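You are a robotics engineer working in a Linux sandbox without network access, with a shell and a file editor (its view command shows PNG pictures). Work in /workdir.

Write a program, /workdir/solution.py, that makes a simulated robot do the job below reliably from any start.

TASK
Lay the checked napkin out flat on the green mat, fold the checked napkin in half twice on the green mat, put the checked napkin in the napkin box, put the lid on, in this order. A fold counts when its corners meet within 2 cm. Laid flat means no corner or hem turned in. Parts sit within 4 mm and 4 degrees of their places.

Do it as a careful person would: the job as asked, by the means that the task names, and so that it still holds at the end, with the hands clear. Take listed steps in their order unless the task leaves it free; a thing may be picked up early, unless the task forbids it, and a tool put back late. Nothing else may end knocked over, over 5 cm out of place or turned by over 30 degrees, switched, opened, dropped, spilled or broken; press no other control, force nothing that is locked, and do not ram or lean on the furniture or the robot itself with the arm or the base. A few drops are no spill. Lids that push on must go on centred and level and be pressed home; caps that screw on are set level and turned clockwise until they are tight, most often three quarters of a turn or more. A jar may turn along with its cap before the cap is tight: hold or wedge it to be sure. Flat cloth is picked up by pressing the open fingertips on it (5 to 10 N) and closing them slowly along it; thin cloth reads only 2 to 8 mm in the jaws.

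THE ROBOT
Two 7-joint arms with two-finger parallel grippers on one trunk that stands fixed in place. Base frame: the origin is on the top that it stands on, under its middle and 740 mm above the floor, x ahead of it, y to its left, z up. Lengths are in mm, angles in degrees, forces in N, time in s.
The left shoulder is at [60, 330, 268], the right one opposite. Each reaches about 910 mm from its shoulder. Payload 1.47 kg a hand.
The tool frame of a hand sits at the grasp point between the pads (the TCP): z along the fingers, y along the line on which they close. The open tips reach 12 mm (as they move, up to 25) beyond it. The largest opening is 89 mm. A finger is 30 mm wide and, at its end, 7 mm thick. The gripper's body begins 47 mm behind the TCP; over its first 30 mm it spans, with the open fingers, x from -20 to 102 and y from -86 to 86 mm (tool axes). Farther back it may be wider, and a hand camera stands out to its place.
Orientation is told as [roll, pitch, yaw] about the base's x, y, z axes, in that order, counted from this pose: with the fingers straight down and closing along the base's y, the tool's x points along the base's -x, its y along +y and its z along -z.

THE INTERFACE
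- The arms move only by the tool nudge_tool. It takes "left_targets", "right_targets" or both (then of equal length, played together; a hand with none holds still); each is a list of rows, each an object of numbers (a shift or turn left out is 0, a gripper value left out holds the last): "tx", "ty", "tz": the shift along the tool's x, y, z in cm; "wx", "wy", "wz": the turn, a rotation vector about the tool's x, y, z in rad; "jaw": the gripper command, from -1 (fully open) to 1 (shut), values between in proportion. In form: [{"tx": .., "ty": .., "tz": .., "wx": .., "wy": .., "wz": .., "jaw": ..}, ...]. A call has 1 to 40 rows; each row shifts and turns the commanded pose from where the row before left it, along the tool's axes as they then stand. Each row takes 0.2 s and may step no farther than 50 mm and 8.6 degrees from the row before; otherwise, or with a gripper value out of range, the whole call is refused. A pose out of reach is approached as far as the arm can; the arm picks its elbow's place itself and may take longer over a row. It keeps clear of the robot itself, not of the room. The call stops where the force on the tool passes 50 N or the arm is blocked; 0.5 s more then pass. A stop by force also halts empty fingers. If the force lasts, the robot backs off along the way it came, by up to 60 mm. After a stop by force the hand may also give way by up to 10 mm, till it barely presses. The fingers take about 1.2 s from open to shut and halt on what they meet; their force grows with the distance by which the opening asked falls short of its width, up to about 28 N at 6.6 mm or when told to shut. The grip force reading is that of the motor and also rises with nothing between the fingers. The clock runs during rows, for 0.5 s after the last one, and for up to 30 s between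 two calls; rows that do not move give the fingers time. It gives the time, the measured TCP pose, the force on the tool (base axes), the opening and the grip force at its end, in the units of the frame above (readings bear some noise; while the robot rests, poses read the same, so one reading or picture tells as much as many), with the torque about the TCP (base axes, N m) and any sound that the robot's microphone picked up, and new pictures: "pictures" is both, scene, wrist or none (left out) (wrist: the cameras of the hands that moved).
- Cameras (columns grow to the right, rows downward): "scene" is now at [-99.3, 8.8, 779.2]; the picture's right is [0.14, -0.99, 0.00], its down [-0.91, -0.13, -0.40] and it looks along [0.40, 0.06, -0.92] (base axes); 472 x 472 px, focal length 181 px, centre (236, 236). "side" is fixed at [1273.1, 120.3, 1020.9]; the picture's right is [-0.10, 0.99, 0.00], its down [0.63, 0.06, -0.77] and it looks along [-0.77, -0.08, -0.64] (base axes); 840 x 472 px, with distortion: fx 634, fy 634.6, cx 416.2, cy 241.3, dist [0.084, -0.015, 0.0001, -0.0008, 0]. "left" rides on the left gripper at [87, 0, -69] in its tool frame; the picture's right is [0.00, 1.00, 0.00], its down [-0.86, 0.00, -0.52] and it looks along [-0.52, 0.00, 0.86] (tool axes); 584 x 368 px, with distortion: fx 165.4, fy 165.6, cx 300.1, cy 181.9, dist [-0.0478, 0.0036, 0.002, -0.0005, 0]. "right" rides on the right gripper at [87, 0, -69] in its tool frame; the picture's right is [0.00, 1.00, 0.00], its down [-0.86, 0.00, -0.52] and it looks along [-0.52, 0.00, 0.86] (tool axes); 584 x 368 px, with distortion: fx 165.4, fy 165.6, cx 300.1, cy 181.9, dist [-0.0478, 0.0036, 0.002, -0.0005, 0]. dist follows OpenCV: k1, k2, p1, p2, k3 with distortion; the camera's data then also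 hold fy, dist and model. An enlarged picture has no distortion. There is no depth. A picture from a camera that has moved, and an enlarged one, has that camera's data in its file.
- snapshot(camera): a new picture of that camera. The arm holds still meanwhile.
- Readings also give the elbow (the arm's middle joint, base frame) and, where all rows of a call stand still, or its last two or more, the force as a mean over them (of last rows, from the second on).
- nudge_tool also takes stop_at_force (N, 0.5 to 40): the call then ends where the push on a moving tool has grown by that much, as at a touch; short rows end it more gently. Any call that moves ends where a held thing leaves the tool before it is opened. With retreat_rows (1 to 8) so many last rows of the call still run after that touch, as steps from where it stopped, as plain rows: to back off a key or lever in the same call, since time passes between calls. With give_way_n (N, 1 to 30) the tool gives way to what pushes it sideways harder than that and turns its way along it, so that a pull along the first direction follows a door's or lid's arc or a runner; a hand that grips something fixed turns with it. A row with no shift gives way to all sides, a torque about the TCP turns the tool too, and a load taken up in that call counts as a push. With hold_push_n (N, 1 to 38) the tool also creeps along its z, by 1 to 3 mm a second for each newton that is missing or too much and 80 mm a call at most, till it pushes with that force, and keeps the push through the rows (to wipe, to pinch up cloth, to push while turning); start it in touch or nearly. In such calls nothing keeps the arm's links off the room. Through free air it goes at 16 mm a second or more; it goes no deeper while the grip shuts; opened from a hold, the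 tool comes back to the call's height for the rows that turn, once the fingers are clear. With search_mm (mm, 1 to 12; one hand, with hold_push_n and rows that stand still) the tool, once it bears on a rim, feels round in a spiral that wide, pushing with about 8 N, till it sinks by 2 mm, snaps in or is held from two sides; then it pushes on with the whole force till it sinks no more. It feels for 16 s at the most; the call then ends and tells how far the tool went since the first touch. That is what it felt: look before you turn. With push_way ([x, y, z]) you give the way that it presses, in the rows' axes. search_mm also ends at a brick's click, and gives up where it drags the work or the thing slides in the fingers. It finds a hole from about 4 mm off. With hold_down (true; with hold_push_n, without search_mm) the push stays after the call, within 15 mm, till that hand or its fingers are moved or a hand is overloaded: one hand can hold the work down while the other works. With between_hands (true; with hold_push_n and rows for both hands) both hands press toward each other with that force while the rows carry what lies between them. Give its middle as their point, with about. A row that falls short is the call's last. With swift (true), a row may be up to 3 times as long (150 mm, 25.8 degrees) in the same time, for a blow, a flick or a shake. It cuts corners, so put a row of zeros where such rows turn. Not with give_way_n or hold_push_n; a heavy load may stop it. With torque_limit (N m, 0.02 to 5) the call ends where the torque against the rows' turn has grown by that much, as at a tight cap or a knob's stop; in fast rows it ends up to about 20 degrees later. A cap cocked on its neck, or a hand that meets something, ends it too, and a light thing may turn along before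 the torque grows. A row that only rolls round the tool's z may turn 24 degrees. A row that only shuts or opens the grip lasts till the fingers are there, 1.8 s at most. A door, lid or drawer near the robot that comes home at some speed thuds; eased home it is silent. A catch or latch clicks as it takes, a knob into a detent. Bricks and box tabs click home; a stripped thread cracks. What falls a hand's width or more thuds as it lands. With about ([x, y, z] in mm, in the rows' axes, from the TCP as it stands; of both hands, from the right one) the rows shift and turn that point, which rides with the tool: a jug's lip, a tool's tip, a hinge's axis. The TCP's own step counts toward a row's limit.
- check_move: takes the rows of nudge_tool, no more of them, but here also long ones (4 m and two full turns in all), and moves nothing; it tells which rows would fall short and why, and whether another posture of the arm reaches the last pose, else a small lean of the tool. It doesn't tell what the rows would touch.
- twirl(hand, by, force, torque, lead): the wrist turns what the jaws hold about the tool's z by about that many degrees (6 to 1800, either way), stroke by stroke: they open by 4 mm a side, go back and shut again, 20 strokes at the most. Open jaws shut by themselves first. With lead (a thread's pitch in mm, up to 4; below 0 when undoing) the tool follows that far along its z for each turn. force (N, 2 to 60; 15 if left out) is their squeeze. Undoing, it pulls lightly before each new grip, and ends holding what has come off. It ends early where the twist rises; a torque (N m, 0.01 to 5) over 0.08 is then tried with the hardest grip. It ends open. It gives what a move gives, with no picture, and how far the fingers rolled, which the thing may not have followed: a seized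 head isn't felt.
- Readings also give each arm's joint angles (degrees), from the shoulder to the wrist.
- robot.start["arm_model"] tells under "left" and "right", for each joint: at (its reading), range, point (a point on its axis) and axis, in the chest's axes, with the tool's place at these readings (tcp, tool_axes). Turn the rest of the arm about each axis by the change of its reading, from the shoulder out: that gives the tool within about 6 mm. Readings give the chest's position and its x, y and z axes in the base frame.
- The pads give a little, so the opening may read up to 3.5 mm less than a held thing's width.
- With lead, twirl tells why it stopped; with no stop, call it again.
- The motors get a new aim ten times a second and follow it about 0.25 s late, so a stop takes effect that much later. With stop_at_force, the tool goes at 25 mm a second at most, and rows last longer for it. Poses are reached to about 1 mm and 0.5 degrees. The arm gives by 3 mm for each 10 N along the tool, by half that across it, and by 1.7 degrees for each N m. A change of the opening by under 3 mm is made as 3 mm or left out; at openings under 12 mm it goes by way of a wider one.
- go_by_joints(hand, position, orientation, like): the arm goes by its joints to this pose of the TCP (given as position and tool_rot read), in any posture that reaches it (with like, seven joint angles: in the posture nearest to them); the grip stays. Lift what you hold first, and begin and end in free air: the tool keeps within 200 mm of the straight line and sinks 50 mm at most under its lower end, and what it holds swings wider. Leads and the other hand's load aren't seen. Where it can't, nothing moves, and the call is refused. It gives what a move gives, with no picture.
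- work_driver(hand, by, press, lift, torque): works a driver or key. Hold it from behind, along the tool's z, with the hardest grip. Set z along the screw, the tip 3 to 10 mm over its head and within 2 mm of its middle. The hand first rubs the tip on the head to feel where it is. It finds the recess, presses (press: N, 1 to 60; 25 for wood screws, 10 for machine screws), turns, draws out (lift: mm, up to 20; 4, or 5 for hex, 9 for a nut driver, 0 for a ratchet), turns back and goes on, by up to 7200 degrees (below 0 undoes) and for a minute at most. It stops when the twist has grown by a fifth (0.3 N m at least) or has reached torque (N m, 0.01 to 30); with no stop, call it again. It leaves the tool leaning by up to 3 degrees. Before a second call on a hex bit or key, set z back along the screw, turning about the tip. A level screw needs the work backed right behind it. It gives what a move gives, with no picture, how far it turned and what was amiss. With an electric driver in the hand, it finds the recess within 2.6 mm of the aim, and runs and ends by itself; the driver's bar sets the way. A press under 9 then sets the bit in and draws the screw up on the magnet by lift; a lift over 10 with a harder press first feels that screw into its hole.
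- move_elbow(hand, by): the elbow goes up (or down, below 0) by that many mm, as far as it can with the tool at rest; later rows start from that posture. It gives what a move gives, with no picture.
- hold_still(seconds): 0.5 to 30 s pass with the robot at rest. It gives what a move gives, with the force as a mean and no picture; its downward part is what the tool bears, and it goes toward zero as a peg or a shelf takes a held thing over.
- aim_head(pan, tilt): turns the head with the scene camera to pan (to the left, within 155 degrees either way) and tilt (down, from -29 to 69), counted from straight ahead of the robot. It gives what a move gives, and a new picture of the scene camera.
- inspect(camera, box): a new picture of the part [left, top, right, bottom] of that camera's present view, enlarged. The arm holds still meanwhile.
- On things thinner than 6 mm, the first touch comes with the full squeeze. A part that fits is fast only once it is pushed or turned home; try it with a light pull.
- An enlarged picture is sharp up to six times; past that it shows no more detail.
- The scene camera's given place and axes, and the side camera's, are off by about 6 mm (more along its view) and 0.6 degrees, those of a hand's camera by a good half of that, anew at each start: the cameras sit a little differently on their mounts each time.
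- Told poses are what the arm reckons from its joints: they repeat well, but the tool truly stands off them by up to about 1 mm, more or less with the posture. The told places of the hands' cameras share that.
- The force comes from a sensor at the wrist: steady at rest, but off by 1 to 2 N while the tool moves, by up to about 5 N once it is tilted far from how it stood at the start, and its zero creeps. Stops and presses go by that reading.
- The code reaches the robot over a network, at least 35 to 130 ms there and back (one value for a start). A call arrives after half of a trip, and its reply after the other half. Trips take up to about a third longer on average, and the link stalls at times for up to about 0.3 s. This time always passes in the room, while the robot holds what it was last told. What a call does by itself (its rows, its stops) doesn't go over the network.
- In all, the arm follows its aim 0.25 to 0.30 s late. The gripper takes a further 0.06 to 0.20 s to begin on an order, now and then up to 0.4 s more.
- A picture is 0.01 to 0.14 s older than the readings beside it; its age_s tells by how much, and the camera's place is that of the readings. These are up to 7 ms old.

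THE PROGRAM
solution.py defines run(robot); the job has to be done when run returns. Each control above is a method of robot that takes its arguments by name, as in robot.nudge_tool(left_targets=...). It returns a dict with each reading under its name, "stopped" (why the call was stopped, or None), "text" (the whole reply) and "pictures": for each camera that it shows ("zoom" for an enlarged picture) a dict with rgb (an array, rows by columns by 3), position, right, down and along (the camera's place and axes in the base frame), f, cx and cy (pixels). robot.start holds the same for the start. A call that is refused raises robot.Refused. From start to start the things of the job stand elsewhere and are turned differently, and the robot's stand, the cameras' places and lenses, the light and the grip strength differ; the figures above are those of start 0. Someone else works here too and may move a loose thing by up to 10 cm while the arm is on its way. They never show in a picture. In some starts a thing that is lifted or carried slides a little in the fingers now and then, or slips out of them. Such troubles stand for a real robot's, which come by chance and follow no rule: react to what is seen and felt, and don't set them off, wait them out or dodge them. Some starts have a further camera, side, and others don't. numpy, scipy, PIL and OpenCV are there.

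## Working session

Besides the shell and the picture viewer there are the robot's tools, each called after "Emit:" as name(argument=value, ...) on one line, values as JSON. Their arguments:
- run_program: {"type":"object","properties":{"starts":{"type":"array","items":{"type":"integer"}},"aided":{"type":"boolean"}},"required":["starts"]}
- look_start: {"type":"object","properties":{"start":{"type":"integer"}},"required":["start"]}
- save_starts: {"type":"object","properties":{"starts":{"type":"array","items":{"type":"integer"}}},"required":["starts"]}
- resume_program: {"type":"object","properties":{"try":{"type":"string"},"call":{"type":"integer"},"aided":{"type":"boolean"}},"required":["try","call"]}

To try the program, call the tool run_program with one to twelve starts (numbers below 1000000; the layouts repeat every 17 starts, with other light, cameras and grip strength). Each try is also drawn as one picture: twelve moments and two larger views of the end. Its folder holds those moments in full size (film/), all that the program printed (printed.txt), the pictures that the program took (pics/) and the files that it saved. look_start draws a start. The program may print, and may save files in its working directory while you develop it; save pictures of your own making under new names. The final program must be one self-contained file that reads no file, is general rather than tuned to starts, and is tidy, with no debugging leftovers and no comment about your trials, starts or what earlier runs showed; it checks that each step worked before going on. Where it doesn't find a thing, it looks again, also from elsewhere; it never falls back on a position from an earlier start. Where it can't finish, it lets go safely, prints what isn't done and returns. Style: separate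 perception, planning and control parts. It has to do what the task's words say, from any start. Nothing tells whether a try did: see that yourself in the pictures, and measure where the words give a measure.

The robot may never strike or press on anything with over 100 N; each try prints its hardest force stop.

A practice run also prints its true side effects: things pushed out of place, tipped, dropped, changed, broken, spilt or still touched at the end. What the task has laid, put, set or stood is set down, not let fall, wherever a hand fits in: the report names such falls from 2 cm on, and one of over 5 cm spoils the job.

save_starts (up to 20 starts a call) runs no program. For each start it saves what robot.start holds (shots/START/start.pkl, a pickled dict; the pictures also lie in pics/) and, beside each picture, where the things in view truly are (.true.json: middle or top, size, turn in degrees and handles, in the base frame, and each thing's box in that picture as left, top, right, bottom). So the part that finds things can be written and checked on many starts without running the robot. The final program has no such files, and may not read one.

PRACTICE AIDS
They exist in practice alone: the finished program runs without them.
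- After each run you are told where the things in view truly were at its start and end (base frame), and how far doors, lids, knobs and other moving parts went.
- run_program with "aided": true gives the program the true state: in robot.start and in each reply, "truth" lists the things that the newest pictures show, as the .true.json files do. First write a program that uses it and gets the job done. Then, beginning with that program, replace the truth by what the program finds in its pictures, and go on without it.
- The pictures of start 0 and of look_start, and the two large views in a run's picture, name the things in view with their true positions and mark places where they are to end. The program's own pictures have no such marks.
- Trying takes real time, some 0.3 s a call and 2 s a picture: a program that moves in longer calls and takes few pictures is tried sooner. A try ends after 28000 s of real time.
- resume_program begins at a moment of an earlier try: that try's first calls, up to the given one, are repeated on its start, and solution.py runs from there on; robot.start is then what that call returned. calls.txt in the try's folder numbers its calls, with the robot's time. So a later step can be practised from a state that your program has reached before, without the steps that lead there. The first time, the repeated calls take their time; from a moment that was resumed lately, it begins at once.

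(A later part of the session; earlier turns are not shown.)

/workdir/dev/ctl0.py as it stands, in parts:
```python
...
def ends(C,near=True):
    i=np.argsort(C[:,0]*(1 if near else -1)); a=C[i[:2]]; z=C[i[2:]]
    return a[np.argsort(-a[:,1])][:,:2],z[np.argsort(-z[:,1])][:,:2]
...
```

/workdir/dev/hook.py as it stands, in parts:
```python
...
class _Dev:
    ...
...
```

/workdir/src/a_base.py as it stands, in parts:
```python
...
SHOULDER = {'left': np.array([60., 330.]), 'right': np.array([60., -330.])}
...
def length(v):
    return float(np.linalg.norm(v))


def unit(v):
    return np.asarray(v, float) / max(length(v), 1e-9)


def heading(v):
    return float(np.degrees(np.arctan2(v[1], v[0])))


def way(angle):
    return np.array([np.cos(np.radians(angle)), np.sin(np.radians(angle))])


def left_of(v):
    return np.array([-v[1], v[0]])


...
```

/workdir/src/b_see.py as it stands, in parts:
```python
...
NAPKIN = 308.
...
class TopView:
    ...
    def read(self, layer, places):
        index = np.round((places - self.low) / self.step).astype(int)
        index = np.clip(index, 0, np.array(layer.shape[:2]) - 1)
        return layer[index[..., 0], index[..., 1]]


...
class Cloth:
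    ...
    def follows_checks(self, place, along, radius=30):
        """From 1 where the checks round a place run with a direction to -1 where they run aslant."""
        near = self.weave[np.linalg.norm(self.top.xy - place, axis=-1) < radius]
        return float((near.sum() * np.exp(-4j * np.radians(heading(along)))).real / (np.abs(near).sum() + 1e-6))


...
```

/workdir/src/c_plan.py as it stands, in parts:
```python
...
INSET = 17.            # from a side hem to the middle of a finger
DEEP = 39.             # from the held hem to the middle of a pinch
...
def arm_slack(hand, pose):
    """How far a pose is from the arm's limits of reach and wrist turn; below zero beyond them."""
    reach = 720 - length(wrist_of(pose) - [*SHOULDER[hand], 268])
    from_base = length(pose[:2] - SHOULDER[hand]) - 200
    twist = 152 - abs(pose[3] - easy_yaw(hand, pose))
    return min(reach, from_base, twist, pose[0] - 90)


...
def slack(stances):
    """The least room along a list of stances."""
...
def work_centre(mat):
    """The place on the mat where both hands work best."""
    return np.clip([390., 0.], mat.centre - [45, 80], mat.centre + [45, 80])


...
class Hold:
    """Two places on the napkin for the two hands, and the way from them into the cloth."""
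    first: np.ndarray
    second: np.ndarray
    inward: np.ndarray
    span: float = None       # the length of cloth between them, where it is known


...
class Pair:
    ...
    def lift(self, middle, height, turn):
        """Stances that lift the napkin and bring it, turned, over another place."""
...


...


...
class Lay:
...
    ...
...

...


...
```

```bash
        return [self.stance(self.middle + share * (middle - self.middle), 70 + share ** .6 * (height - 70), share * turn)
                for share in np.linspace(0, 1, 7)]


def pairs_for(hold):
    """Every way to put the two hands on a hold."""
    for places in ((hold.first, hold.second), (hold.second, hold.first)):
        options = [yaws_closing_along(hand, xy, hold.inward) for hand, xy in zip(HANDS, places)]
        for yaws in itertools.product(*options):
            pair = Pair(dict(zip(HANDS, places)), dict(zip(HANDS, yaws)), hold.inward)
            if slack([pair.stance(pair.middle, 0), pair.stance(pair.middle, FREE_HEIGHT)]) >= 0:
                yield pair


def edge_hold(a, b, toward, depth, inset=INSET, span=None):
    along = unit(b - a)
    inward = normal_toward(along, toward - a)
    return Hold(a + inset * along + depth * inward, b - inset * along + depth * inward, inward, span)


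def onto_cloth(cloth, place, inward):
    """The nearest place where a pinch along `inward` has both fingers on the cloth."""
    for _, dx, dy in sorted((np.hypot(dx, dy), dx, dy) for dx in range(-48, 49, 4) for dy in range(-48, 49, 4)):
        if cloth.covers([place + [dx, dy] + step * inward for step in (-16, 0, 16)]).all():
            return place + [dx, dy]
    return place


def hem_end(cloth, corner, sign):
    """Where the hem that leaves a corner, ahead or back along the outline, is lost from sight."""
    points = cloth.along_outline(corner.index, 0, sign * (NAPKIN + 40))
    end, lag = 25, 14
    while end < len(points) - 1:
        run = unit(points[end] - points[0])
        if (unit(points[end] - points[end - lag]) @ run < np.cos(np.radians(38))
                or length(points[end] - points[0]) > NAPKIN + 8):
            break
        end += 1
    return points[np.argmax((points[:end] - points[0]) @ unit(points[end - lag] - points[0]))]


def hem_holds(cloth):
    """Holds along a hem that runs out from a clear corner, the most promising first."""
    found = []
    for corner in cloth.corners:
        for sign in (1, -1) if corner.quality > 0.4 else ():
            end = hem_end(cloth, corner, sign)
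            other = min(cloth.corners, key=lambda c: length(c.place - end))
            end, quality = (other.place, other.quality) if length(other.place - end) < 20 else (end, 0)
            reach = length(end - corner.place)
            whole = quality > 0.4 and reach > NAPKIN - 22
            if reach > 0.62 * NAPKIN:
                hold = edge_hold(corner.place, end, cloth.centre, DEEP, span=NAPKIN - 2 * INSET if whole else None)
                hold.second = hold.second if whole else onto_cloth(cloth, hold.second, hold.inward)
                found.append((2 * reach / NAPKIN + corner.quality + quality + whole, hold))
    return [hold for _, hold in sorted(found, key=lambda item: -item[0])]


def tip_holds(cloth, a, b):
    """Holds just inside two tips of the outline, with the cloth's bulk on either side."""
    along = unit(b - a)
    inward = normal_toward(along, cloth.centre - a)
    first, second = onto_cloth(cloth, a + 40 * along, inward), onto_cloth(cloth, b - 40 * along, inward)
    inward = normal_toward(second - first, inward)
    return [Hold(first, second, inward), Hold(first, second, -inward)]


def far_ends(cloth):
    points = cloth.outline[::2]
    apart = np.linalg.norm(points[:, None] - points, axis=-1)
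    return points[list(np.unravel_index(apart.argmax(), apart.shape))]


def unfolding_holds(cloth, last_move):
    """The two-handed holds worth trying on a napkin that is not yet flat, the best first."""
    ends = far_ends(cloth)
    holds = hem_holds(cloth) if cloth.area > 0.33 * NAPKIN ** 2 else []
    if last_move == 'spread':
        apexes = [c for c in cloth.corners if c.quality > 0.4 and np.linalg.norm(ends - c.place, axis=1).min() > 90]
        for apex in sorted(apexes, key=lambda c: -c.quality):
            for end in sorted(ends, key=lambda e: -max(unit(e - apex.place) @ w for w in (apex.back, apex.ahead))):
                hold = edge_hold(apex.place, end, cloth.centre, DEEP)
                holds.append(Hold(apex.place + 42 * apex.inward, onto_cloth(cloth, hold.second, hold.inward), hold.inward))
    elif length(ends[0] - ends[1]) > 1.05 * NAPKIN:
        holds += tip_holds(cloth, *ends)
    return holds


def plan_hang(cloth, mat, last_move):
    """A hand, its pose on a tip of the napkin, and its path as it lifts that tip and trails the cloth out."""
    centre = work_centre(mat)

    def promise(corner):
        trailing = last_move == 'hang' and corner.place[1] < cloth.centre[1]
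        return corner.quality + length(corner.place - cloth.centre) / 150 + 0.5 * trailing

    for corner in sorted(cloth.corners, key=promise, reverse=True):
        inward = unit(corner.inward + unit(cloth.centre - corner.place))
        place = onto_cloth(cloth, corner.place + 36 * inward, inward)
        for hand, side in (('right', 1), ('left', -1)):
            for yaw in yaws_closing_along(hand, place, inward):
                end_yaw = yaw + wrap(-90 * side - heading(inward))
                path = [tip_pose(place, 150, yaw)] + [
                    tip_pose(centre + [0, side * y], height, end_yaw)
                    for y, height in ((-250, 425), (-235, 385), (-150, 330), (0, 190), (150, 40), (200, 6))]
                if slack([{hand: pose} for pose in [tip_pose(place, 0, yaw)] + path]) >= 0:
                    return hand, tip_pose(place, 0, yaw), path
    return None


@dataclass
class Lay:
    """How two hands lay the napkin down: turned by `turn`, along `course`, counted from `origin`."""
    pair: Pair
    turn: float
    course: np.ndarray
    origin: np.ndarray
    profile: list

    def stances(self, gap=None):
        return [self.pair.stance(self.origin + run * self.course, height, self.turn, gap)
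                for run, height in self.profile]

    def lift(self):
        run, height = self.profile[0]
        return self.pair.lift(self.origin + run * self.course, height, self.turn)


def plan_spread(hold, mat):
    """Lifts a hold and lays the napkin out by trailing it; the origin is where the hands let go."""
    centre, reach, best = work_centre(mat), NAPKIN / 2 - DEEP, (0, None)
    for pair in pairs_for(hold):
        gap = hold.span or min(pair.gap + 90, 380)
        for course, travel in itertools.product((180, 0), (360, 320, 280)):
            turn = wrap(course + 180 - heading(pair.inward))
            middle = np.clip(centre + way(course) * 25, mat.centre - [55, 90], mat.centre + [55, 90])
            profile = [(-travel, 305), (12 - travel, 272), (-0.55 * travel, 165), (-60, 36), (-25, 26), (-25, 4)]
            lay = Lay(pair, turn, way(course), middle + reach * way(course), profile)
            room = slack(lay.stances(gap) + lay.lift())
            worth = min(room, 30) + travel - 0.2 * abs(turn)
            if room >= 0 and worth > best[0]:
                best = (worth, lay)
    return best[1]


def plan_fold(hold, mat, courses, hanging):
    """Lifts a hold and trails the napkin's free half onto the mat; the origin is where its hem comes to lie."""
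    best = (-np.inf, None)
    apex = hanging - NAPKIN / 2 + 7
    profile = [(-35, hanging + 24), (-25, hanging + 6), (65, hanging - 42), (170, apex)]
    for pair in pairs_for(hold):
        for course, dx, dy in itertools.product(courses, (0, -30, 30), (0, 50, -50)):
            turn = wrap(course - heading(pair.inward))
            middle = work_centre(mat) + [dx, dy]
            lay = Lay(pair, turn, way(course), middle - NAPKIN / 4 * way(course), profile)
            last = [pair.stance(lay.origin + run * lay.course, 0, turn) for run in (-10, 60)]
            spread = middle + turned(np.array([[1, 1], [1, -1], [-1, 1], [-1, -1]]) * [NAPKIN / 4, pair.gap / 2 + INSET], course)
            if mat.margin(spread) > 22:
                room = slack(lay.stances() + last + lay.lift())
                worth = min(room, 25) - 0.05 * length([dx, dy]) - 0.1 * abs(turn) - 0.3 * abs(wrap(course, 90))
                if room >= 0 and worth > best[0]:
                    best = (worth, lay)
    return best[1]
EOF
cat > src/d_control.py <<'EOF'


# ======================================================================================
# Control
# ======================================================================================

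WIDE_OPEN = 89.
PINCH_OPENING = 30.


class Arms:
    """Moves the hands along stances and keeps track of their commanded poses."""

    def __init__(self, robot):
        self.robot = robot
        self.readings = dict(robot.start)
        self.aim = {hand: self.measured(hand) for hand in HANDS}

    def call(self, control, **arguments):
        try:
            reply = getattr(self.robot, control)(**arguments)
        except self.robot.Refused as refusal:
            raise Setback(f'{control} was refused: {refusal}')
        self.readings.update(reply)
        return reply

    def measured(self, hand):
        turn = Rotation.from_euler('xyz', self.readings[f'{hand}_tool_rot'], degrees=True)
        axis = turn.apply(UP)
        lean = unit(np.cross(UP, axis)) * np.degrees(np.arccos(np.clip(axis[2], -1, 1)))
        yaw = (Rotation.from_rotvec(lean, degrees=True).inv() * turn).as_rotvec(degrees=True)[2]
        position = self.readings[f'{hand}_position']
        wound = self.readings[f'{hand}_joint angles'][6] * (1 if hand == 'left' else -1)
        expected = easy_yaw(hand, position) + wound
        return pose_at(position, position[2], expected + wrap(yaw - expected), lean)

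    def opening(self, hand):
        return self.readings[f'{hand}_opening']

    def holds(self, hand):
        return self.opening(hand) > 0.6 and self.readings[f'{hand}_gripper_force'] > 8

    def stance(self, hands, xy=(0., 0.), z=0.):
        return {hand: shifted(self.aim[hand], xy, z) for hand in hands}

    def move(self, stances, opening=None, step=40., may_stop=False, **options):
        """Moves through the stances; `opening` is one for all of them or a list. Tells whether it was stopped."""
        openings = opening if isinstance(opening, list) else [opening] * len(stances)
        hands = list(stances[0])
        rows, last = [], self.aim
        for stance, jaws in zip(stances, openings):
            change = {hand: stance[hand] - last[hand] for hand in hands}
            count = int(max(max(length(c[:3]) / step, length(c[3:]) / 8.4) for c in change.values())) + 1
            rows += [({hand: last[hand] + change[hand] * (k + 1) / count for hand in hands}, jaws)
                     for k in range(count)]
            last = stance
        if min(pair_slack({**self.aim, **stance}) for stance, _ in rows) < min(pair_slack(self.aim), 0) - 12:
            raise Setback('the hands would come too close to each other')
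        for first in range(0, len(rows), 40):
            stopped = self.send(hands, rows[first:first + 40], options)
            if stopped and not may_stop:
                raise Setback(stopped)
            if stopped:
                return True
        return False

    def send(self, hands, rows, options):
        targets, aim = {f'{hand}_targets': [] for hand in hands}, dict(self.aim)
        for stance, jaws in rows:
            for hand in hands:
                axes = tool_axes(aim[hand])
                shift = axes.T @ (stance[hand] - aim[hand])[:3] / 10
                turn = Rotation.from_matrix(axes.T @ tool_axes(stance[hand])).as_rotvec()
                row = dict(zip(('tx', 'ty', 'tz', 'wx', 'wy', 'wz'), map(float, [*shift, *turn])))
                if jaws is not None:
                    row['jaw'] = float(np.clip(1 - 2 * jaws / WIDE_OPEN, -1, 1))
                targets[f'{hand}_targets'].append(row)
                aim[hand] = stance[hand]
        stopped = self.call('nudge_tool', **targets, **options)['stopped']
        self.aim = aim
        for hand in hands:
            pose, pressing = self.measured(hand), 'hold_push_n' in options
            astray = length((pose - aim[hand])[:3]) > 7 or length((pose - aim[hand])[3:]) > 4
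            if stopped or astray or pressing:
                self.aim[hand] = shifted(pose, z=-0.3 * max(self.readings[f'{hand}_force'][2], 0) * pressing)
            if astray and not pressing:
                stopped = stopped or f'the {hand} hand fell short of its aim'
        return stopped

    def wait(self, hands, rows=1, opening=None, **options):
        self.move([self.stance(hands)] * rows, opening, **options)

    def travel(self, goal, opening=WIDE_OPEN):
        """Takes empty hands through free air; a hand with no goal goes out of the way."""
        goal = {**REST, **goal}
        stances = plan_travel(self.aim, goal)
        self.move(stances, [None] + [opening] * (len(stances) - 1), step=49)
        for hand in HANDS:
            self.aim[hand] = self.aim[hand].copy()

    def settle(self, stance):
        """Moves to a stance and takes out what is left between the commanded and the measured pose."""
        self.move([stance, stance], step=20)
        self.aim.update({hand: self.measured(hand) for hand in stance})
        self.move([stance], step=20)

    def check_grip(self, hands):
        if not all(self.holds(hand) for hand in hands):
            raise Setback('the fingers are empty')

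    def pinch(self, stance):
        """Presses the open fingers onto the cloth and shuts them; this takes the top layer alone."""
        self.travel({hand: raised(pose) for hand, pose in stance.items()}, PINCH_OPENING)
        self.move([{hand: shifted(pose, z=z) for hand, pose in stance.items()} for z in (22, 3)])
        self.wait(stance, 2, hold_push_n=5)
        self.wait(stance, opening=0, hold_push_n=5)
        self.check_grip(stance)

    def scoop(self, stance, inward, opening):
        """Pins the cloth with the inner finger and sweeps its edge up with the outer one; this takes all layers."""
        self.travel({hand: raised(pose) for hand, pose in stance.items()}, opening)
        self.move([{hand: shifted(pose, z=z) for hand, pose in stance.items()} for z in (18, 4.5)])
        self.wait(stance, 3, hold_push_n=7)
        openings = list(np.arange(opening - 6, 11, -6)) + [0.] * 4
        self.move([self.stance(stance, inward * (opening - max(o, 3)) / 2) for o in openings], openings)
        self.check_grip(stance)

    def stretch(self, widest):
        """Parts the hands until the cloth between them is taut, and tells how far apart they may be."""
        apart = self.aim['left'][:2] - self.aim['right'][:2]
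        half = unit(apart) * max(widest - length(apart), 0) / 2
        self.move([{'left': shifted(self.aim['left'], half), 'right': shifted(self.aim['right'], -half)}],
                  step=3.5, may_stop=True, stop_at_force=2.5)
        self.check_grip(HANDS)
        return length(self.aim['left'][:2] - self.aim['right'][:2]) - 6

    def smooth_out(self, hands, stroke):
        """Opens the fingers while they press, which undoes their pinch, and draws the cloth along."""
        self.wait(hands, 2, hold_push_n=3)
        self.wait(hands, 3, [10, 20, PINCH_OPENING], hold_push_n=3)
        self.move([self.stance(hands, stroke)], step=8, hold_push_n=3)
        self.move([self.stance(hands, z=30)], step=15)


class Eyes:
    """Takes pictures, and keeps what it has learnt about the mounts of the hands' cameras."""

    def __init__(self, arms):
        self.arms = arms
        self.mounts = {camera: np.zeros(6) for camera in (*HANDS, 'scene')}

    def snapshot(self, camera):
        return View(self.arms.call('snapshot', camera=camera)['pictures'][camera], self.mounts[camera])

    def close_up(self, camera, points):
        """An enlarged view that shows the points, as far as the camera sees them."""
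        view = self.snapshot(camera)
        pixels = view.project(points)
        pixels = pixels[np.isfinite(pixels).all(1)]
        size = view.picture['rgb'].shape[1::-1]
        low = np.clip(pixels.min(0, initial=1e4), 0, size)
        high = np.clip(pixels.max(0, initial=-1e4), 0, size)
        if min(high - low) < 12:
            return view
        reply = self.arms.call('inspect', camera=camera, box=[int(v) for v in (*low, *high)])
        return View(reply['pictures']['zoom'], self.mounts[camera])

    def turn_head(self, pan, tilt):
        return View(self.arms.call('aim_head', pan=pan, tilt=tilt)['pictures']['scene'])
EOF
cat > src/e_job.py <<'EOF'


# ======================================================================================
# The job
# ======================================================================================

OWN_HAND = {'box': 'left', 'lid': 'right'}
HEAD_TURNS = ((0, 58), (25, 55), (-25, 55), (0, 40))


class Job:
    def __init__(self, robot):
        self.arms = Arms(robot)
        self.eyes = Eyes(self.arms)
        self.mat = None
        self.blocks = {}
        self.box_home = None
        self.held_edge = None
        self.corners = None

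    # ----- looking --------------------------------------------------------------------

    def search(self, find):
        """What a finder makes of the head camera's pictures, tried with the head turned several ways."""
        self.arms.travel({})
        for pan, tilt in HEAD_TURNS:
            found = find(self.eyes.turn_head(pan, tilt))
            if found is not None:
                return found
        found = find(self.view_from('right', survey_pose(np.array([420., -60.]))))
        if found is None:
            raise GiveUp('something that the job needs is not to be seen')
        return found

    def view_from(self, hand, pose):
        self.arms.travel({hand: pose})
        return self.eyes.snapshot(hand)

    def locate(self, name, hand, yaw=None):
        """Measures the box or the lid from straight above, following it if it has been moved."""
        for attempt in range(5):
            block = self.blocks[name]
            view = self.view_from(hand, hover_pose(hand, block.centre, 230, yaw))
            rough = find_blocks(view).get(name)
            fitted = rough and fit_block([view.picture], rough, self.eyes.mounts[hand])
            if fitted:
                found = fitted[0]
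            else:
                found = rough or self.search(lambda seen: find_blocks(seen).get(name))
            self.blocks[name] = replace(found, yaw=block.yaw + wrap(found.yaw - block.yaw, 90))
            DEV.note('locate', name, bool(fitted), self.blocks[name])
            if fitted and length(found.centre - block.centre) < 40:
                return self.blocks[name]
        raise Setback(f'the {name} could not be measured')

    def calibrate(self, name):
        """Finds how a hand's camera sits on its mount, from views of a block at several turns and heights."""
        hand = OWN_HAND[name]
        for attempt in range(3):
            block = self.locate(name, hand)
            middle = easy_yaw(hand, block.centre)
            pictures = [self.view_from(hand, hover_pose(hand, block.centre + shift, z, middle + turn)).picture
                        for shift, z, turn in (((50, 0), 340, 75), ((0, 0), 190, 75), ((0, 0), 190, -75),
                                               ((-40, 0), 340, -75))]
            fitted = fit_block(pictures, replace(block, side=(BOX if name == 'box' else LID).side),
                               self.eyes.mounts[hand], calibrate=True, reaches=(12, 6, 3, 3))
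            DEV.note('calibrate', name, fitted)
            if fitted and length(fitted[0].centre - block.centre) < 12:
                self.blocks[name], self.eyes.mounts[hand] = fitted
                return

    def survey(self):
        """Looks at the napkin from above."""
        for shift in ((0, 0), (-30, -120), (-30, 100)):
            self.arms.travel({'right': survey_pose(work_centre(self.mat) + shift)})
            rim = np.array(list(itertools.product(*zip(self.mat.low - 20, self.mat.high + 20))))
            cloth = find_cloth(self.eyes.close_up('right', at_height(rim, 0)), self.mat)
            if cloth:
                DEV.show(cloth)
                return cloth
        raise GiveUp('the napkin is not on the mat')

    # ----- box and lid ----------------------------------------------------------------

    def take(self, name, hand, grip):
        opening = 26 if name == 'box' else 72
        self.arms.travel({hand: raised(grip)}, opening)
        self.arms.move([{hand: shifted(grip, z=32 if name == 'box' else 20)}])
        self.arms.move([{hand: grip}], step=5, stop_at_force=8)
        self.arms.wait([hand], opening=0)
        if not self.arms.holds(hand) or (self.arms.opening(hand) > 30) != (name == 'lid'):
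            raise Setback(f'the grip on the {name} failed')

    def release(self, hand):
        self.arms.wait([hand], opening=min(self.arms.opening(hand) + 24, WIDE_OPEN))
        self.arms.move([{hand: raised(self.arms.aim[hand])}], step=25)

    def carry(self, name, hand, goal, obstacles=(), cloth=None):
        """Brings the box or the lid to a goal, just clear of the table, and sees that it got there."""
        for attempt in range(6):
            try:
                block = self.locate(name, hand)
                if length(block.centre - goal.centre) < 12 and abs(block.yaw - goal.yaw) < 5:
                    return
                others = [b.corners() for other, b in self.blocks.items() if other != name]
                route = plan_route(block, goal, others + list(obstacles), self.mat)
                poses = route and plan_carry(name, block, route, hand, cloth)
                if not poses:
                    raise GiveUp(f'there is no way to carry the {name}')
                self.take(name, hand, poses[0])
                try:
                    self.arms.move([{hand: shifted(pose, z=8)} for pose in poses] + [{hand: poses[-1]}], step=30)
                finally:
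                    self.blocks[name] = carried(block, poses[0], self.arms.aim[hand])
                self.release(hand)
            except Setback as setback:
                DEV.note('SETBACK', setback)
                self.release(hand)
        raise GiveUp(f'the {name} could not be moved')

    def clear_mat(self):
        self.mat = self.search(find_mat)
        for name in ('box', 'lid'):
            self.blocks[name] = self.search(lambda view: find_blocks(view).get(name))
        self.calibrate('box')
        self.calibrate('lid')
        overview = self.view_from('right', survey_pose(work_centre(self.mat)))
        self.mat = find_mat(overview) or self.mat
        cloth = find_cloth(overview, self.mat)
        DEV.note('mat', self.mat)
        self.box_home = self.locate('box', 'left')
        for name in ('box', 'lid'):
            hand = OWN_HAND[name]
            view = self.view_from(hand, hover_pose(hand, self.blocks[name].centre, 340))
            places = parking_places(name, self.blocks[name], self.mat)
            free = [p for p in places if clutter(view, replace(p, side=p.side + 50).corners()) < 0.04]
            DEV.note('parking', name, len(places), len(free), [round(clutter(view, replace(p, side=p.side + 50).corners()), 2) for p in places])
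            self.carry(name, hand, free[0] if free else max(places, key=lambda p: p.centre[0]), cloth=cloth)

    # ----- laying flat ----------------------------------------------------------------

    def set_cloth_down(self):
        """Lowers whatever cloth the hands still hold onto the mat and lets go."""
        holding = [hand for hand in HANDS if self.arms.holds(hand)]
        if holding:
            middle = np.mean([self.arms.aim[hand][:2] for hand in holding], 0)
            shift = np.clip(middle, work_centre(self.mat) - 90, work_centre(self.mat) + 90) - middle
            empty = {hand: raised(self.arms.aim[hand]) for hand in HANDS if hand not in holding}
            if empty:
                self.arms.move([empty, {hand: REST[hand] for hand in empty}], may_stop=True)
            over = self.arms.stance(holding, shift)
            self.arms.move([over, {hand: pose_at(pose, TIP + 12, pose[3]) for hand, pose in over.items()}],
                           step=25, may_stop=True)
        self.arms.wait(HANDS, opening=PINCH_OPENING, may_stop=True)

    def hang(self, hand, grip, path):
        self.arms.pinch({hand: grip})
        self.arms.move([{hand: pose} for pose in path[:2]])
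        self.arms.wait([hand], 3)
        self.arms.move([{hand: pose} for pose in path[2:]], step=28)
        self.arms.smooth_out([hand], 10 * unit((path[-1] - path[-2])[:2]))

    def spread(self, hold, lay):
        self.arms.pinch(lay.pair.stance(lay.pair.middle, 0))
        self.arms.move(lay.lift())
        gap = self.arms.stretch(hold.span + 12 if hold.span else min(lay.pair.gap + 130, 400))
        DEV.note('gap', lay.pair.gap, '->', gap)
        self.arms.move(lay.stances(gap), step=24)
        DEV.peek(self, 'laid')
        self.arms.smooth_out(HANDS, 25 * lay.course)
        self.held_edge = -lay.course

    def lay_flat(self):
        last_move, spreads = None, 0
        for attempt in range(20):
            try:
                cloth = self.survey()
                DEV.stage(self, 'unfold')
                self.corners = flat_corners(cloth)
                if self.corners is not None and self.mat.margin(self.corners) > 0:
                    return
                holds = unfolding_holds(cloth, last_move) if spreads < 5 else []
                hold, lay = next(((h, lay) for h in holds if (lay := plan_spread(h, self.mat))), (None, None))
                if lay:
                    DEV.show(cloth, [hold.first, hold.second], f'spread {hold.span} turn {lay.turn:.0f} course {lay.course} {lay.profile[0]}')
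                    last_move, spreads = 'spread', spreads + 1
                    self.spread(hold, lay)
                    continue
                plan = plan_hang(cloth, self.mat, last_move)
                if plan is None:
                    raise GiveUp('the napkin is out of reach')
                DEV.show(cloth, [plan[1][:2]], 'hang')
                last_move, spreads = 'hang', 0
                self.hang(*plan)
            except Setback as setback:
                DEV.note('SETBACK', setback)
                last_move = None
                self.set_cloth_down()
        raise GiveUp('the napkin would not lie flat')


def run(robot):
    job = Job(robot)
    job.clear_mat()
    job.lay_flat()
EOF
python3 - <<'EOF'
p='/workdir/src/c_plan.py'; s=open(p).read()
s=s.replace('''# ----- box and lid --------------------------------------------------------------------
''','''def hover_pose(hand, xy, z, yaw=None):
    """A pose over a place, drawn toward or away from the arm's base as far as its reach needs."""
    offset = xy - SHOULDER[hand]
    radius = np.clip(length(offset), 215, np.sqrt(712 ** 2 - (z + 14) ** 2))
    return pose_at(SHOULDER[hand] + radius * unit(offset), z, easy_yaw(hand, xy) if yaw is None else yaw)


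# ----- box and lid --------------------------------------------------------------------
''')
s=s.replace('''def grips_on(''','''def carried(block, grip, pose):
    """Where a block is once the hand that took it at `grip` has gone to `pose`."""
    turn = pose[3] - grip[3]
    return replace(block, centre=pose[:2] + turned(block.centre - grip[:2], turn), yaw=block.yaw + turn)


def grips_on(''')
open(p,'w').write(s)
p='/workdir/src/d_control.py'; s=open(p).read()
s=s.replace('''        for hand in HANDS:
            self.aim[hand] = self.aim[hand].copy()
''','')
open(p,'w').write(s)
EOF
cat > dev/hook.py <<'EOF'


# ---- development hook (not in the final program) ----
import time as _time, pickle as _pickle, glob as _glob, traceback as _tb, os as _os
np.set_printoptions(precision=1, suppress=True, linewidth=220)
class _Dev:
    def __init__(s): s.f=open('log.txt','a',buffering=1); s.n=0; s.k=0; s.t0=_time.time(); s.truth={}; s.clock=0; s.base=0
    def note(s,*a): print('  NOTE',*[round(float(x),1) if isinstance(x,(float,np.floating)) else x for x in a],file=s.f)
    def show(s,cloth,marks=None,text=''):
        t=cloth.top; im=np.ascontiguousarray(np.clip(t.rgb,0,255).astype(np.uint8)[::-1,::-1,::-1]); H,W=im.shape[:2]
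        px=lambda p:(int(round(W-1-(p[1]-t.low[1])/t.step)),int(round(H-1-(p[0]-t.low[0])/t.step)))
        if marks is None: s.k+=1
        for c in cloth.corners:
            if c.quality>0.15: cv2.putText(im,'%d'%(c.quality*100),px(c.place-c.inward*24+[-6,14]),0,0.6,(0,0,255) if c.quality>0.4 else (255,0,0),2)
        for p in (marks if marks is not None else []): cv2.drawMarker(im,px(p),(0,0,0),cv2.MARKER_CROSS,16,2)
        for p in s.truth.get('checked napkin',{}).get('own_corners',[]): cv2.circle(im,px(p),3,(255,255,0),1)
        cv2.putText(im,f'call {s.n+s.base} '+text,(4,H-8),0,0.6,(255,255,255),2)
        cv2.imwrite(f'top_{s.k:02d}.png',im)
        if text: s.note('plan',text)
    def stage(s,job,name):
        st={k:v for k,v in job.__dict__.items() if k not in('arms','eyes')}
        st['blocks']={k:dict(v.__dict__) for k,v in job.blocks.items()}; st['box_home']=job.box_home and dict(job.box_home.__dict__); st['mat']=dict(job.mat.__dict__)
        _pickle.dump((s.clock,st,job.eyes.mounts,job.arms.aim),open(f'state_{s.n+s.base:04d}.pkl','wb')); s.note('STAGE',name,'call',s.n+s.base)
    def restore(s,job,folder):
        clock=job.arms.readings['clock']; best=None
        for f in sorted(_glob.glob(f'/workdir/runs/{folder}/state_*.pkl')):
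            d=_pickle.load(open(f,'rb'))
            if d[0]<=clock+0.3: best=d; s.base=int(f[-8:-4])
        c,st,mounts,aim=best; job.__dict__.update(st); job.eyes.mounts=mounts
        job.blocks={k:Block(**v) for k,v in st['blocks'].items()}; job.box_home=Block(**st['box_home']); job.mat=Mat(**st['mat'])
        s.note('restored',c,clock)
    def peek(s,job,tag,box=(190,120,410,280)):
        if PEEK:
            for h in HANDS:
                d=job.arms.call('inspect',camera=h,box=list(box)); cv2.imwrite(f'peek_{s.n+s.base:04d}_{tag}_{h[0]}.png',d['pictures']['zoom']['rgb'][:,:,::-1])
    def wrap(s,robot):
        dev=s
        class Proxy:
            start=robot.start; Refused=robot.Refused
            def __getattr__(p,name):
                def f(**k):
                    d=getattr(robot,name)(**k); dev.n+=1; dev.clock=d.get('clock',dev.clock)
                    opts={a:b for a,b in k.items() if 'targets' not in a}; rows=len(k.get('left_targets') or k.get('right_targets') or [])
                    hs=[h for h in HANDS if h+'_targets' in k]
                    print(f"[{dev.n+dev.base} {_time.time()-dev.t0:.0f}s c{dev.clock}] {name[:5]} {rows or ''} {opts or ''}",*[f"{h[0]}:{np.array(d[h+'_position'])} {np.array(d[h+'_tool_rot'])} F{d[h+'_force']} o{d[h+'_opening']} g{d[h+'_gripper_force']:.0f} j{[round(x) for x in d[h+'_joint angles'][2::2]]}" for h in hs],file=dev.f)
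                    for l in d['text'].split('\n'):
                        if not l.startswith(('left_','right_','clock','chest','head ')) and 'times; it has' not in l and 'joints allow' not in l and l!='taken' and 'stops so far' not in l: print('    !',l,file=dev.f)
                    for t in d.get('truth') or []:
                        if 'centre' in t and d.get('pictures'):
                            old=dev.truth.get(t['name']); dev.truth[t['name']]=t
                            if 'own_corners' in t:
                                if old is None or old['own_corners']!=t['own_corners']:
                                    C=np.array(t['own_corners']); D=np.linalg.norm(C[:,None]-C,axis=-1)
                                    print('  TRUE napkin',C.astype(int).tolist(),'open',t['lies_open'],'top',t['top_z'],'d',np.round(D[[0,1,2,3,0,1],[1,2,3,0,2,3]]).astype(int).tolist(),file=dev.f)
                            elif old is None or (old['centre'],old['yaw'])!=(t['centre'],t['yaw']): print('  TRUE',t['name'],t['centre'],t['yaw'],'tilt',t.get('tilt'),t.get('foot_top_z'),file=dev.f)
                    return d
                return f
        return Proxy()
DEV=_Dev(); PEEK=True
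_run=run
def run(robot):
    try: (experiment if 'experiment' in globals() else _run)(DEV.wrap(robot))
    except Exception: DEV.note('EXCEPTION',_tb.format_exc()); print(_tb.format_exc()[-600:])
EOF
cat > dev/build.py <<'EOF'
import sys,glob,re
src=''.join(open(f).read() for f in sorted(glob.glob('/workdir/src/?_*.py')))
if len(sys.argv)>1 and sys.argv[1]=='final':
    src=''.join(l for l in src.splitlines(True) if 'DEV.' not in l)
else:
    src+=open('/workdir/dev/hook.py').read()
    if len(sys.argv)>1: src+=open(sys.argv[1]).read()
compile(src,'solution.py','exec'); open('/workdir/solution.py','w').write(src); print(len(src.splitlines()),'lines')
EOF
python3 dev/build.py; cat > dev/t3.py <<'EOF'
from lib import *
import time
S=load_src('abc')
for s,mx,my in((7,415,0),(3,315,0),(0,265,-100),(4,265,50),(14,415,-150),(15,465,-200)):
    mat=S.Mat(np.array([mx-225,my-300.]),np.array([mx+225,my+300.]))
    fs=[f for f in sorted(glob.glob(f'/workdir/runs/005_start{s}/pics/*_zoom.png')) if load(f)['position'][2]<600]
    for f,last in zip(fs,(None,'hang','spread','spread')):
        t=time.time(); c=S.find_cloth(S.View(load(f)),mat); H=S.unfolding_holds(c,last); out=[]
        for h in H[:3]:
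            l=S.plan_spread(h,mat); out.append((h.first.round(),h.second.round(),h.span,l and (round(l.turn),l.course,l.profile[0][0])))
        p=S.plan_hang(c,mat,last); print(s,last,S.flat_corners(c) is not None,len(H),out[:2],p and (p[0],p[1][:2]),round(time.time()-t,1))
EOF
cd dev; python3 t3.py | sed 's/array//g'
```

```text
1348 lines
7 None False 0 [] ('right', ([360.4, -91.6])) 0.2
7 hang False 2 [(([ 391., -149.]), ([454.,  99.]), None, (14, ([1., 0.]), -320)), (([ 391., -149.]), ([454.,  99.]), None, (14, ([-1.,  0.]), -360))] ('right', ([ 391.4, -153.3])) 0.3
7 spread False 4 [(([411.,  58.]), ([ 250., -149.]), None, (38, ([1., 0.]), -320)), (([414.,  29.]), ([238., 180.]), None, (-49, ([1., 0.]), -320))] ('right', ([416.9,  42.9])) 0.2
7 spread False 10 [(([541.,  98.]), ([273., 112.]), 274.0, (93, ([-1.,  0.]), -360)), (([273., 112.]), ([541.,  98.]), 274.0, (93, ([-1.,  0.]), -360))] ('right', ([533.3, 112.6])) 0.4
3 None False 0 [] ('right', ([314. ,  92.9])) 0.2
3 hang False 3 [(([347., 161.]), ([ 359., -116.]), None, (-2, ([1., 0.]), -280)), (([ 354., -171.]), ([384., 138.]), None, (6, ([1., 0.]), -280))] ('right', ([380.9, 143.9])) 0.3
3 spread False 4 [(([370.,  72.]), ([ 197., -136.]), None, (41, ([1., 0.]), -280)), (([372.,  41.]), ([223., 173.]), None, (-49, ([1., 0.]), -280))] ('right', ([374.5,  56.7])) 0.2
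3 spread False 8 [(([ 239., -135.]), ([245., 138.]), 274.0, (1, ([-1.,  0.]), -360)), (([245., 138.]), ([ 239., -135.]), 274.0, (1, ([-1.,  0.]), -360))] ('right', ([ 225. , -125.4])) 0.3
0 None False 0 [] ('right', ([ 304.9, -216.9])) 0.2
0 hang False 3 [(([280.,  56.]), ([368., -85.]), None, None), (([ 316., -209.]), ([305.,  49.]), None, None)] ('right', ([ 314.6, -214.1])) 0.2
0 spread False 3 [(([305., -73.]), ([244.,  92.]), None, None), (([309., -58.]), ([227., 117.]), None, None)] ('left', ([315.7, -58.3])) 0.2
0 spread False 8 [(([459.,  66.]), ([192.,  42.]), None, None), (([ 230., -140.]), ([211.,  65.]), None, (-5, ([-1.,  0.]), -360))] ('right', ([446.7,  81.4])) 0.3
4 None False 0 [] ('right', ([227., -55.])) 0.2
4 hang False 2 [(([ 320., -180.]), ([344., 116.]), None, None), (([ 320., -180.]), ([344., 116.]), None, None)] ('right', ([ 319.3, -188.5])) 0.2
4 spread False 4 [(([316., -23.]), ([220., 205.]), None, None), (([321.,  -4.]), ([ 160., -135.]), None, None)] ('left', ([325.6,  -9.8])) 0.2
4 spread False 10 [(([ 202., -150.]), ([185., 128.]), 274.0, (-4, ([-1.,  0.]), -360)), (([185., 128.]), ([ 202., -150.]), 274.0, (-4, ([-1.,  0.]), -360))] ('right', ([172.2, 119. ])) 0.4
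14 None False 0 [] ('right', ([ 395.9, -142. ])) 0.2
14 hang False 5 [(([446.,  85.]), ([ 381., -193.]), None, (13, ([-1.,  0.]), -360)), (([ 427., -269.]), ([387.,  12.]), None, (-8, ([-1.,  0.]), -360))] ('left', ([ 391.7, -255.7])) 0.3
14 spread False 4 [(([450., -35.]), ([ 274., -210.]), None, (48, ([1., 0.]), -280)), (([448., -66.]), ([328.,  69.]), None, None)] ('right', ([452.2, -52.9])) 0.2
14 spread False 8 [(([ 313., -225.]), ([296.,  56.]), 274.0, (-4, ([-1.,  0.]), -360)), (([296.,  56.]), ([ 313., -225.]), 274.0, (-4, ([-1.,  0.]), -360))] ('right', ([ 298.6, -217.1])) 0.3
15 None False 0 [] ('right', ([ 495.6, -242.1])) 0.2
15 hang False 3 [(([472.,  12.]), ([ 383., -118.]), None, None), (([ 432., -299.]), ([448.,   8.]), None, (3, ([1., 0.]), -280))] ('right', ([450. ,  12.1])) 0.2
15 spread False 4 [(([ 495., -111.]), ([ 282., -270.]), None, (53, ([1., 0.]), -280)), (([ 490., -143.]), ([361.,  24.]), None, (-38, ([1., 0.]), -280))] ('right', ([ 495.8, -128. ])) 0.2
15 spread False 4 [(([ 323., -247.]), ([ 561., -221.]), None, None), (([553.,  -4.]), ([ 544., -239.]), None, (2, ([1., 0.]), -280))] ('right', ([ 330.7, -258. ])) 0.2
```

```bash
cd /workdir; python3 - <<'EOF'
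p='/workdir/src/c_plan.py'; s=open(p).read()
def rep(a,b):
    global s
    assert a in s,a
    s=s.replace(a,b)
rep("""    span: float = None       # the length of cloth between them, where it is known
""","""    span: float = NAPKIN - 2 * INSET    # the most cloth that there can be between them
""")
rep("""def edge_hold(a, b, toward, depth, inset=INSET, span=None):""","""def edge_hold(a, b, toward, depth, inset=INSET):""")
rep("b - inset * along + depth * inward, inward, span)","b - inset * along + depth * inward, inward)")
rep("""                hold = edge_hold(corner.place, end, cloth.centre, DEEP, span=NAPKIN - 2 * INSET if whole else None)
""","""                hold = edge_hold(corner.place, end, cloth.centre, DEEP)
""")
rep("""    return points[np.argmax((points[:end] - points[0]) @ unit(points[end - lag] - points[0]))]
""","""    run = unit(points[end - lag] - points[0])
    for k in range(50, end - 35, 20):
        if cloth.follows_checks(points[k] + 22 * sign * left_of(run), points[k + 10] - points[k - 10]) < 0.1:
            return points[k]
    return points[np.argmax((points[:end] - points[0]) @ run)]
""")
rep("""    return [Hold(first, second, inward), Hold(first, second, -inward)]
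""","""    return [Hold(first, second, side * inward, min(length(second - first) + 90, 380)) for side in (1, -1)]
""")
rep("""    if last_move == 'spread':
""","""    if last_move == 'hang' and length(ends[0] - ends[1]) > 1.1 * NAPKIN:
        return tip_holds(cloth, *ends) + holds
    if last_move == 'spread':
""")
rep("""    elif length(ends[0] - ends[1]) > 1.05 * NAPKIN:""","""    elif length(ends[0] - ends[1]) > 1.1 * NAPKIN:""")
rep("""    from_base = length(pose[:2] - SHOULDER[hand]) - 200
""","""    from_base = length(pose[:2] - SHOULDER[hand]) - np.interp(pose[2], (100, 280), (200, 170))
""")
a=s.index("    centre, reach, best = work_centre(mat), NAPKIN / 2 - DEEP"); b=s.index("def plan_fold")
s=s[:a]+"""    middles = [np.clip(work_centre(mat) + shift, mat.centre - [50, 115], mat.centre + [50, 115])
               for shift in ((0, 0), (-50, 0), (50, 30), (-50, -60), (0, 60))]
    options = []
    for pair, course, travel in itertools.product(pairs_for(hold), (180, 0, 90, -90), (360, 320, 280)):
        turn = wrap(course + 180 - heading(pair.inward))
        profile = [(-travel, 305), (12 - travel, 272), (-0.55 * travel, 165), (-60, 36), (-25, 26), (-25, 4)]
        for rank, middle in enumerate(middles):
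            lay = Lay(pair, turn, way(course), middle + (NAPKIN / 2 - DEEP) * way(course), profile)
            options.append((travel - 0.2 * abs(turn) - 25 * abs(way(course)[1]) - 3 * rank, lay))
    options.sort(key=lambda option: -option[0])
    return next((lay for _, lay in options if slack(lay.stances(hold.span)) > 3 and slack(lay.lift()) >= 0), None)


"""+s[b:]
open(p,'w').write(s)
p='/workdir/src/e_job.py'; s=open(p).read()
rep("hold.span + 12 if hold.span else min(lay.pair.gap + 130, 400)","hold.span + 14")
open(p,'w').write(s)
EOF
cd dev; python3 t3.py | sed 's/array//g' | grep -v None.False; cd ..; python3 dev/build.py
```

```text
7 hang False 0 [] ('right', ([ 391.4, -153.3])) 0.2
7 spread False 4 [(([414.,  29.]), ([238., 180.]), 274.0, (-49, ([1., 0.]), -360)), (([412.,  59.]), ([294., -83.]), 274.0, (40, ([1., 0.]), -360))] ('right', ([416.9,  42.9])) 0.2
7 spread False 10 [(([541.,  98.]), ([273., 112.]), 274.0, (-87, ([1., 0.]), -360)), (([273., 112.]), ([541.,  98.]), 274.0, (-87, ([1., 0.]), -360))] ('right', ([533.3, 112.6])) 0.3
3 hang False 2 [(([ 354., -171.]), ([384., 138.]), 380, (6, ([1., 0.]), -280)), (([ 354., -171.]), ([384., 138.]), 380, (6, ([-1.,  0.]), -360))] ('right', ([380.9, 143.9])) 0.2
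3 spread False 4 [(([370.,  72.]), ([ 197., -136.]), 274.0, (41, ([1., 0.]), -360)), (([372.,  41.]), ([223., 173.]), 274.0, (-49, ([1., 0.]), -280))] ('right', ([374.5,  56.7])) 0.3
3 spread False 8 [(([ 239., -135.]), ([245., 138.]), 274.0, (1, ([-1.,  0.]), -360)), (([245., 138.]), ([ 239., -135.]), 274.0, (1, ([-1.,  0.]), -360))] ('right', ([ 225. , -125.4])) 0.4
0 hang False 0 [] ('right', ([ 314.6, -214.1])) 0.2
0 spread False 2 [(([309., -58.]), ([227., 117.]), 274.0, None), (([309., -58.]), ([ 186., -163.]), 274.0, None)] ('left', ([315.7, -58.3])) 0.2
0 spread False 8 [(([459.,  66.]), ([192.,  42.]), 274.0, (85, ([-1.,  0.]), -360)), (([ 230., -140.]), ([211.,  65.]), 274.0, (-5, ([-1.,  0.]), -360))] ('right', ([446.7,  81.4])) 0.3
4 hang False 2 [(([ 320., -180.]), ([344., 116.]), 380, (5, ([-1.,  0.]), -360)), (([ 320., -180.]), ([344., 116.]), 380, (95, ([0., 1.]), -320))] ('right', ([ 319.3, -188.5])) 0.2
4 spread False 3 [(([316., -23.]), ([220., 205.]), 274.0, (67, ([0., 1.]), -320)), (([319.,  -9.]), ([223., 204.]), 274.0, (68, ([0., 1.]), -280))] ('left', ([325.6,  -9.8])) 0.3
4 spread False 10 [(([ 202., -150.]), ([185., 128.]), 274.0, (-4, ([-1.,  0.]), -360)), (([185., 128.]), ([ 202., -150.]), 274.0, (-4, ([-1.,  0.]), -360))] ('right', ([172.2, 119. ])) 0.4
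14 hang False 2 [(([ 392., -249.]), ([412.,  67.]), 380, (3, ([-1.,  0.]), -360)), (([ 392., -249.]), ([412.,  67.]), 380, (3, ([1., 0.]), -320))] ('left', ([ 391.7, -255.7])) 0.2
14 spread False 3 [(([450., -35.]), ([ 274., -210.]), 274.0, (48, ([1., 0.]), -320)), (([446., -54.]), ([ 274., -210.]), 274.0, (48, ([1., 0.]), -320))] ('right', ([452.2, -52.9])) 0.2
14 spread False 8 [(([ 313., -225.]), ([296.,  56.]), 274.0, (-4, ([-1.,  0.]), -360)), (([296.,  56.]), ([ 313., -225.]), 274.0, (-4, ([-1.,  0.]), -360))] ('right', ([ 298.6, -217.1])) 0.4
15 hang False 3 [(([ 432., -299.]), ([448.,   8.]), 380, (3, ([1., 0.]), -320)), (([ 432., -299.]), ([448.,   8.]), 380, (3, ([-1.,  0.]), -320))] ('right', ([450. ,  12.1])) 0.3
15 spread False 4 [(([ 495., -111.]), ([ 282., -270.]), 274.0, (53, ([1., 0.]), -360)), (([ 490., -143.]), ([361.,  24.]), 274.0, (-38, ([1., 0.]), -360))] ('right', ([ 495.8, -128. ])) 0.2
15 spread False 4 [(([ 323., -247.]), ([ 561., -221.]), 274.0, None), (([553.,  -4.]), ([ 544., -239.]), 274.0, (2, ([1., 0.]), -360))] ('right', ([ 330.7, -258. ])) 0.3
1352 lines
```

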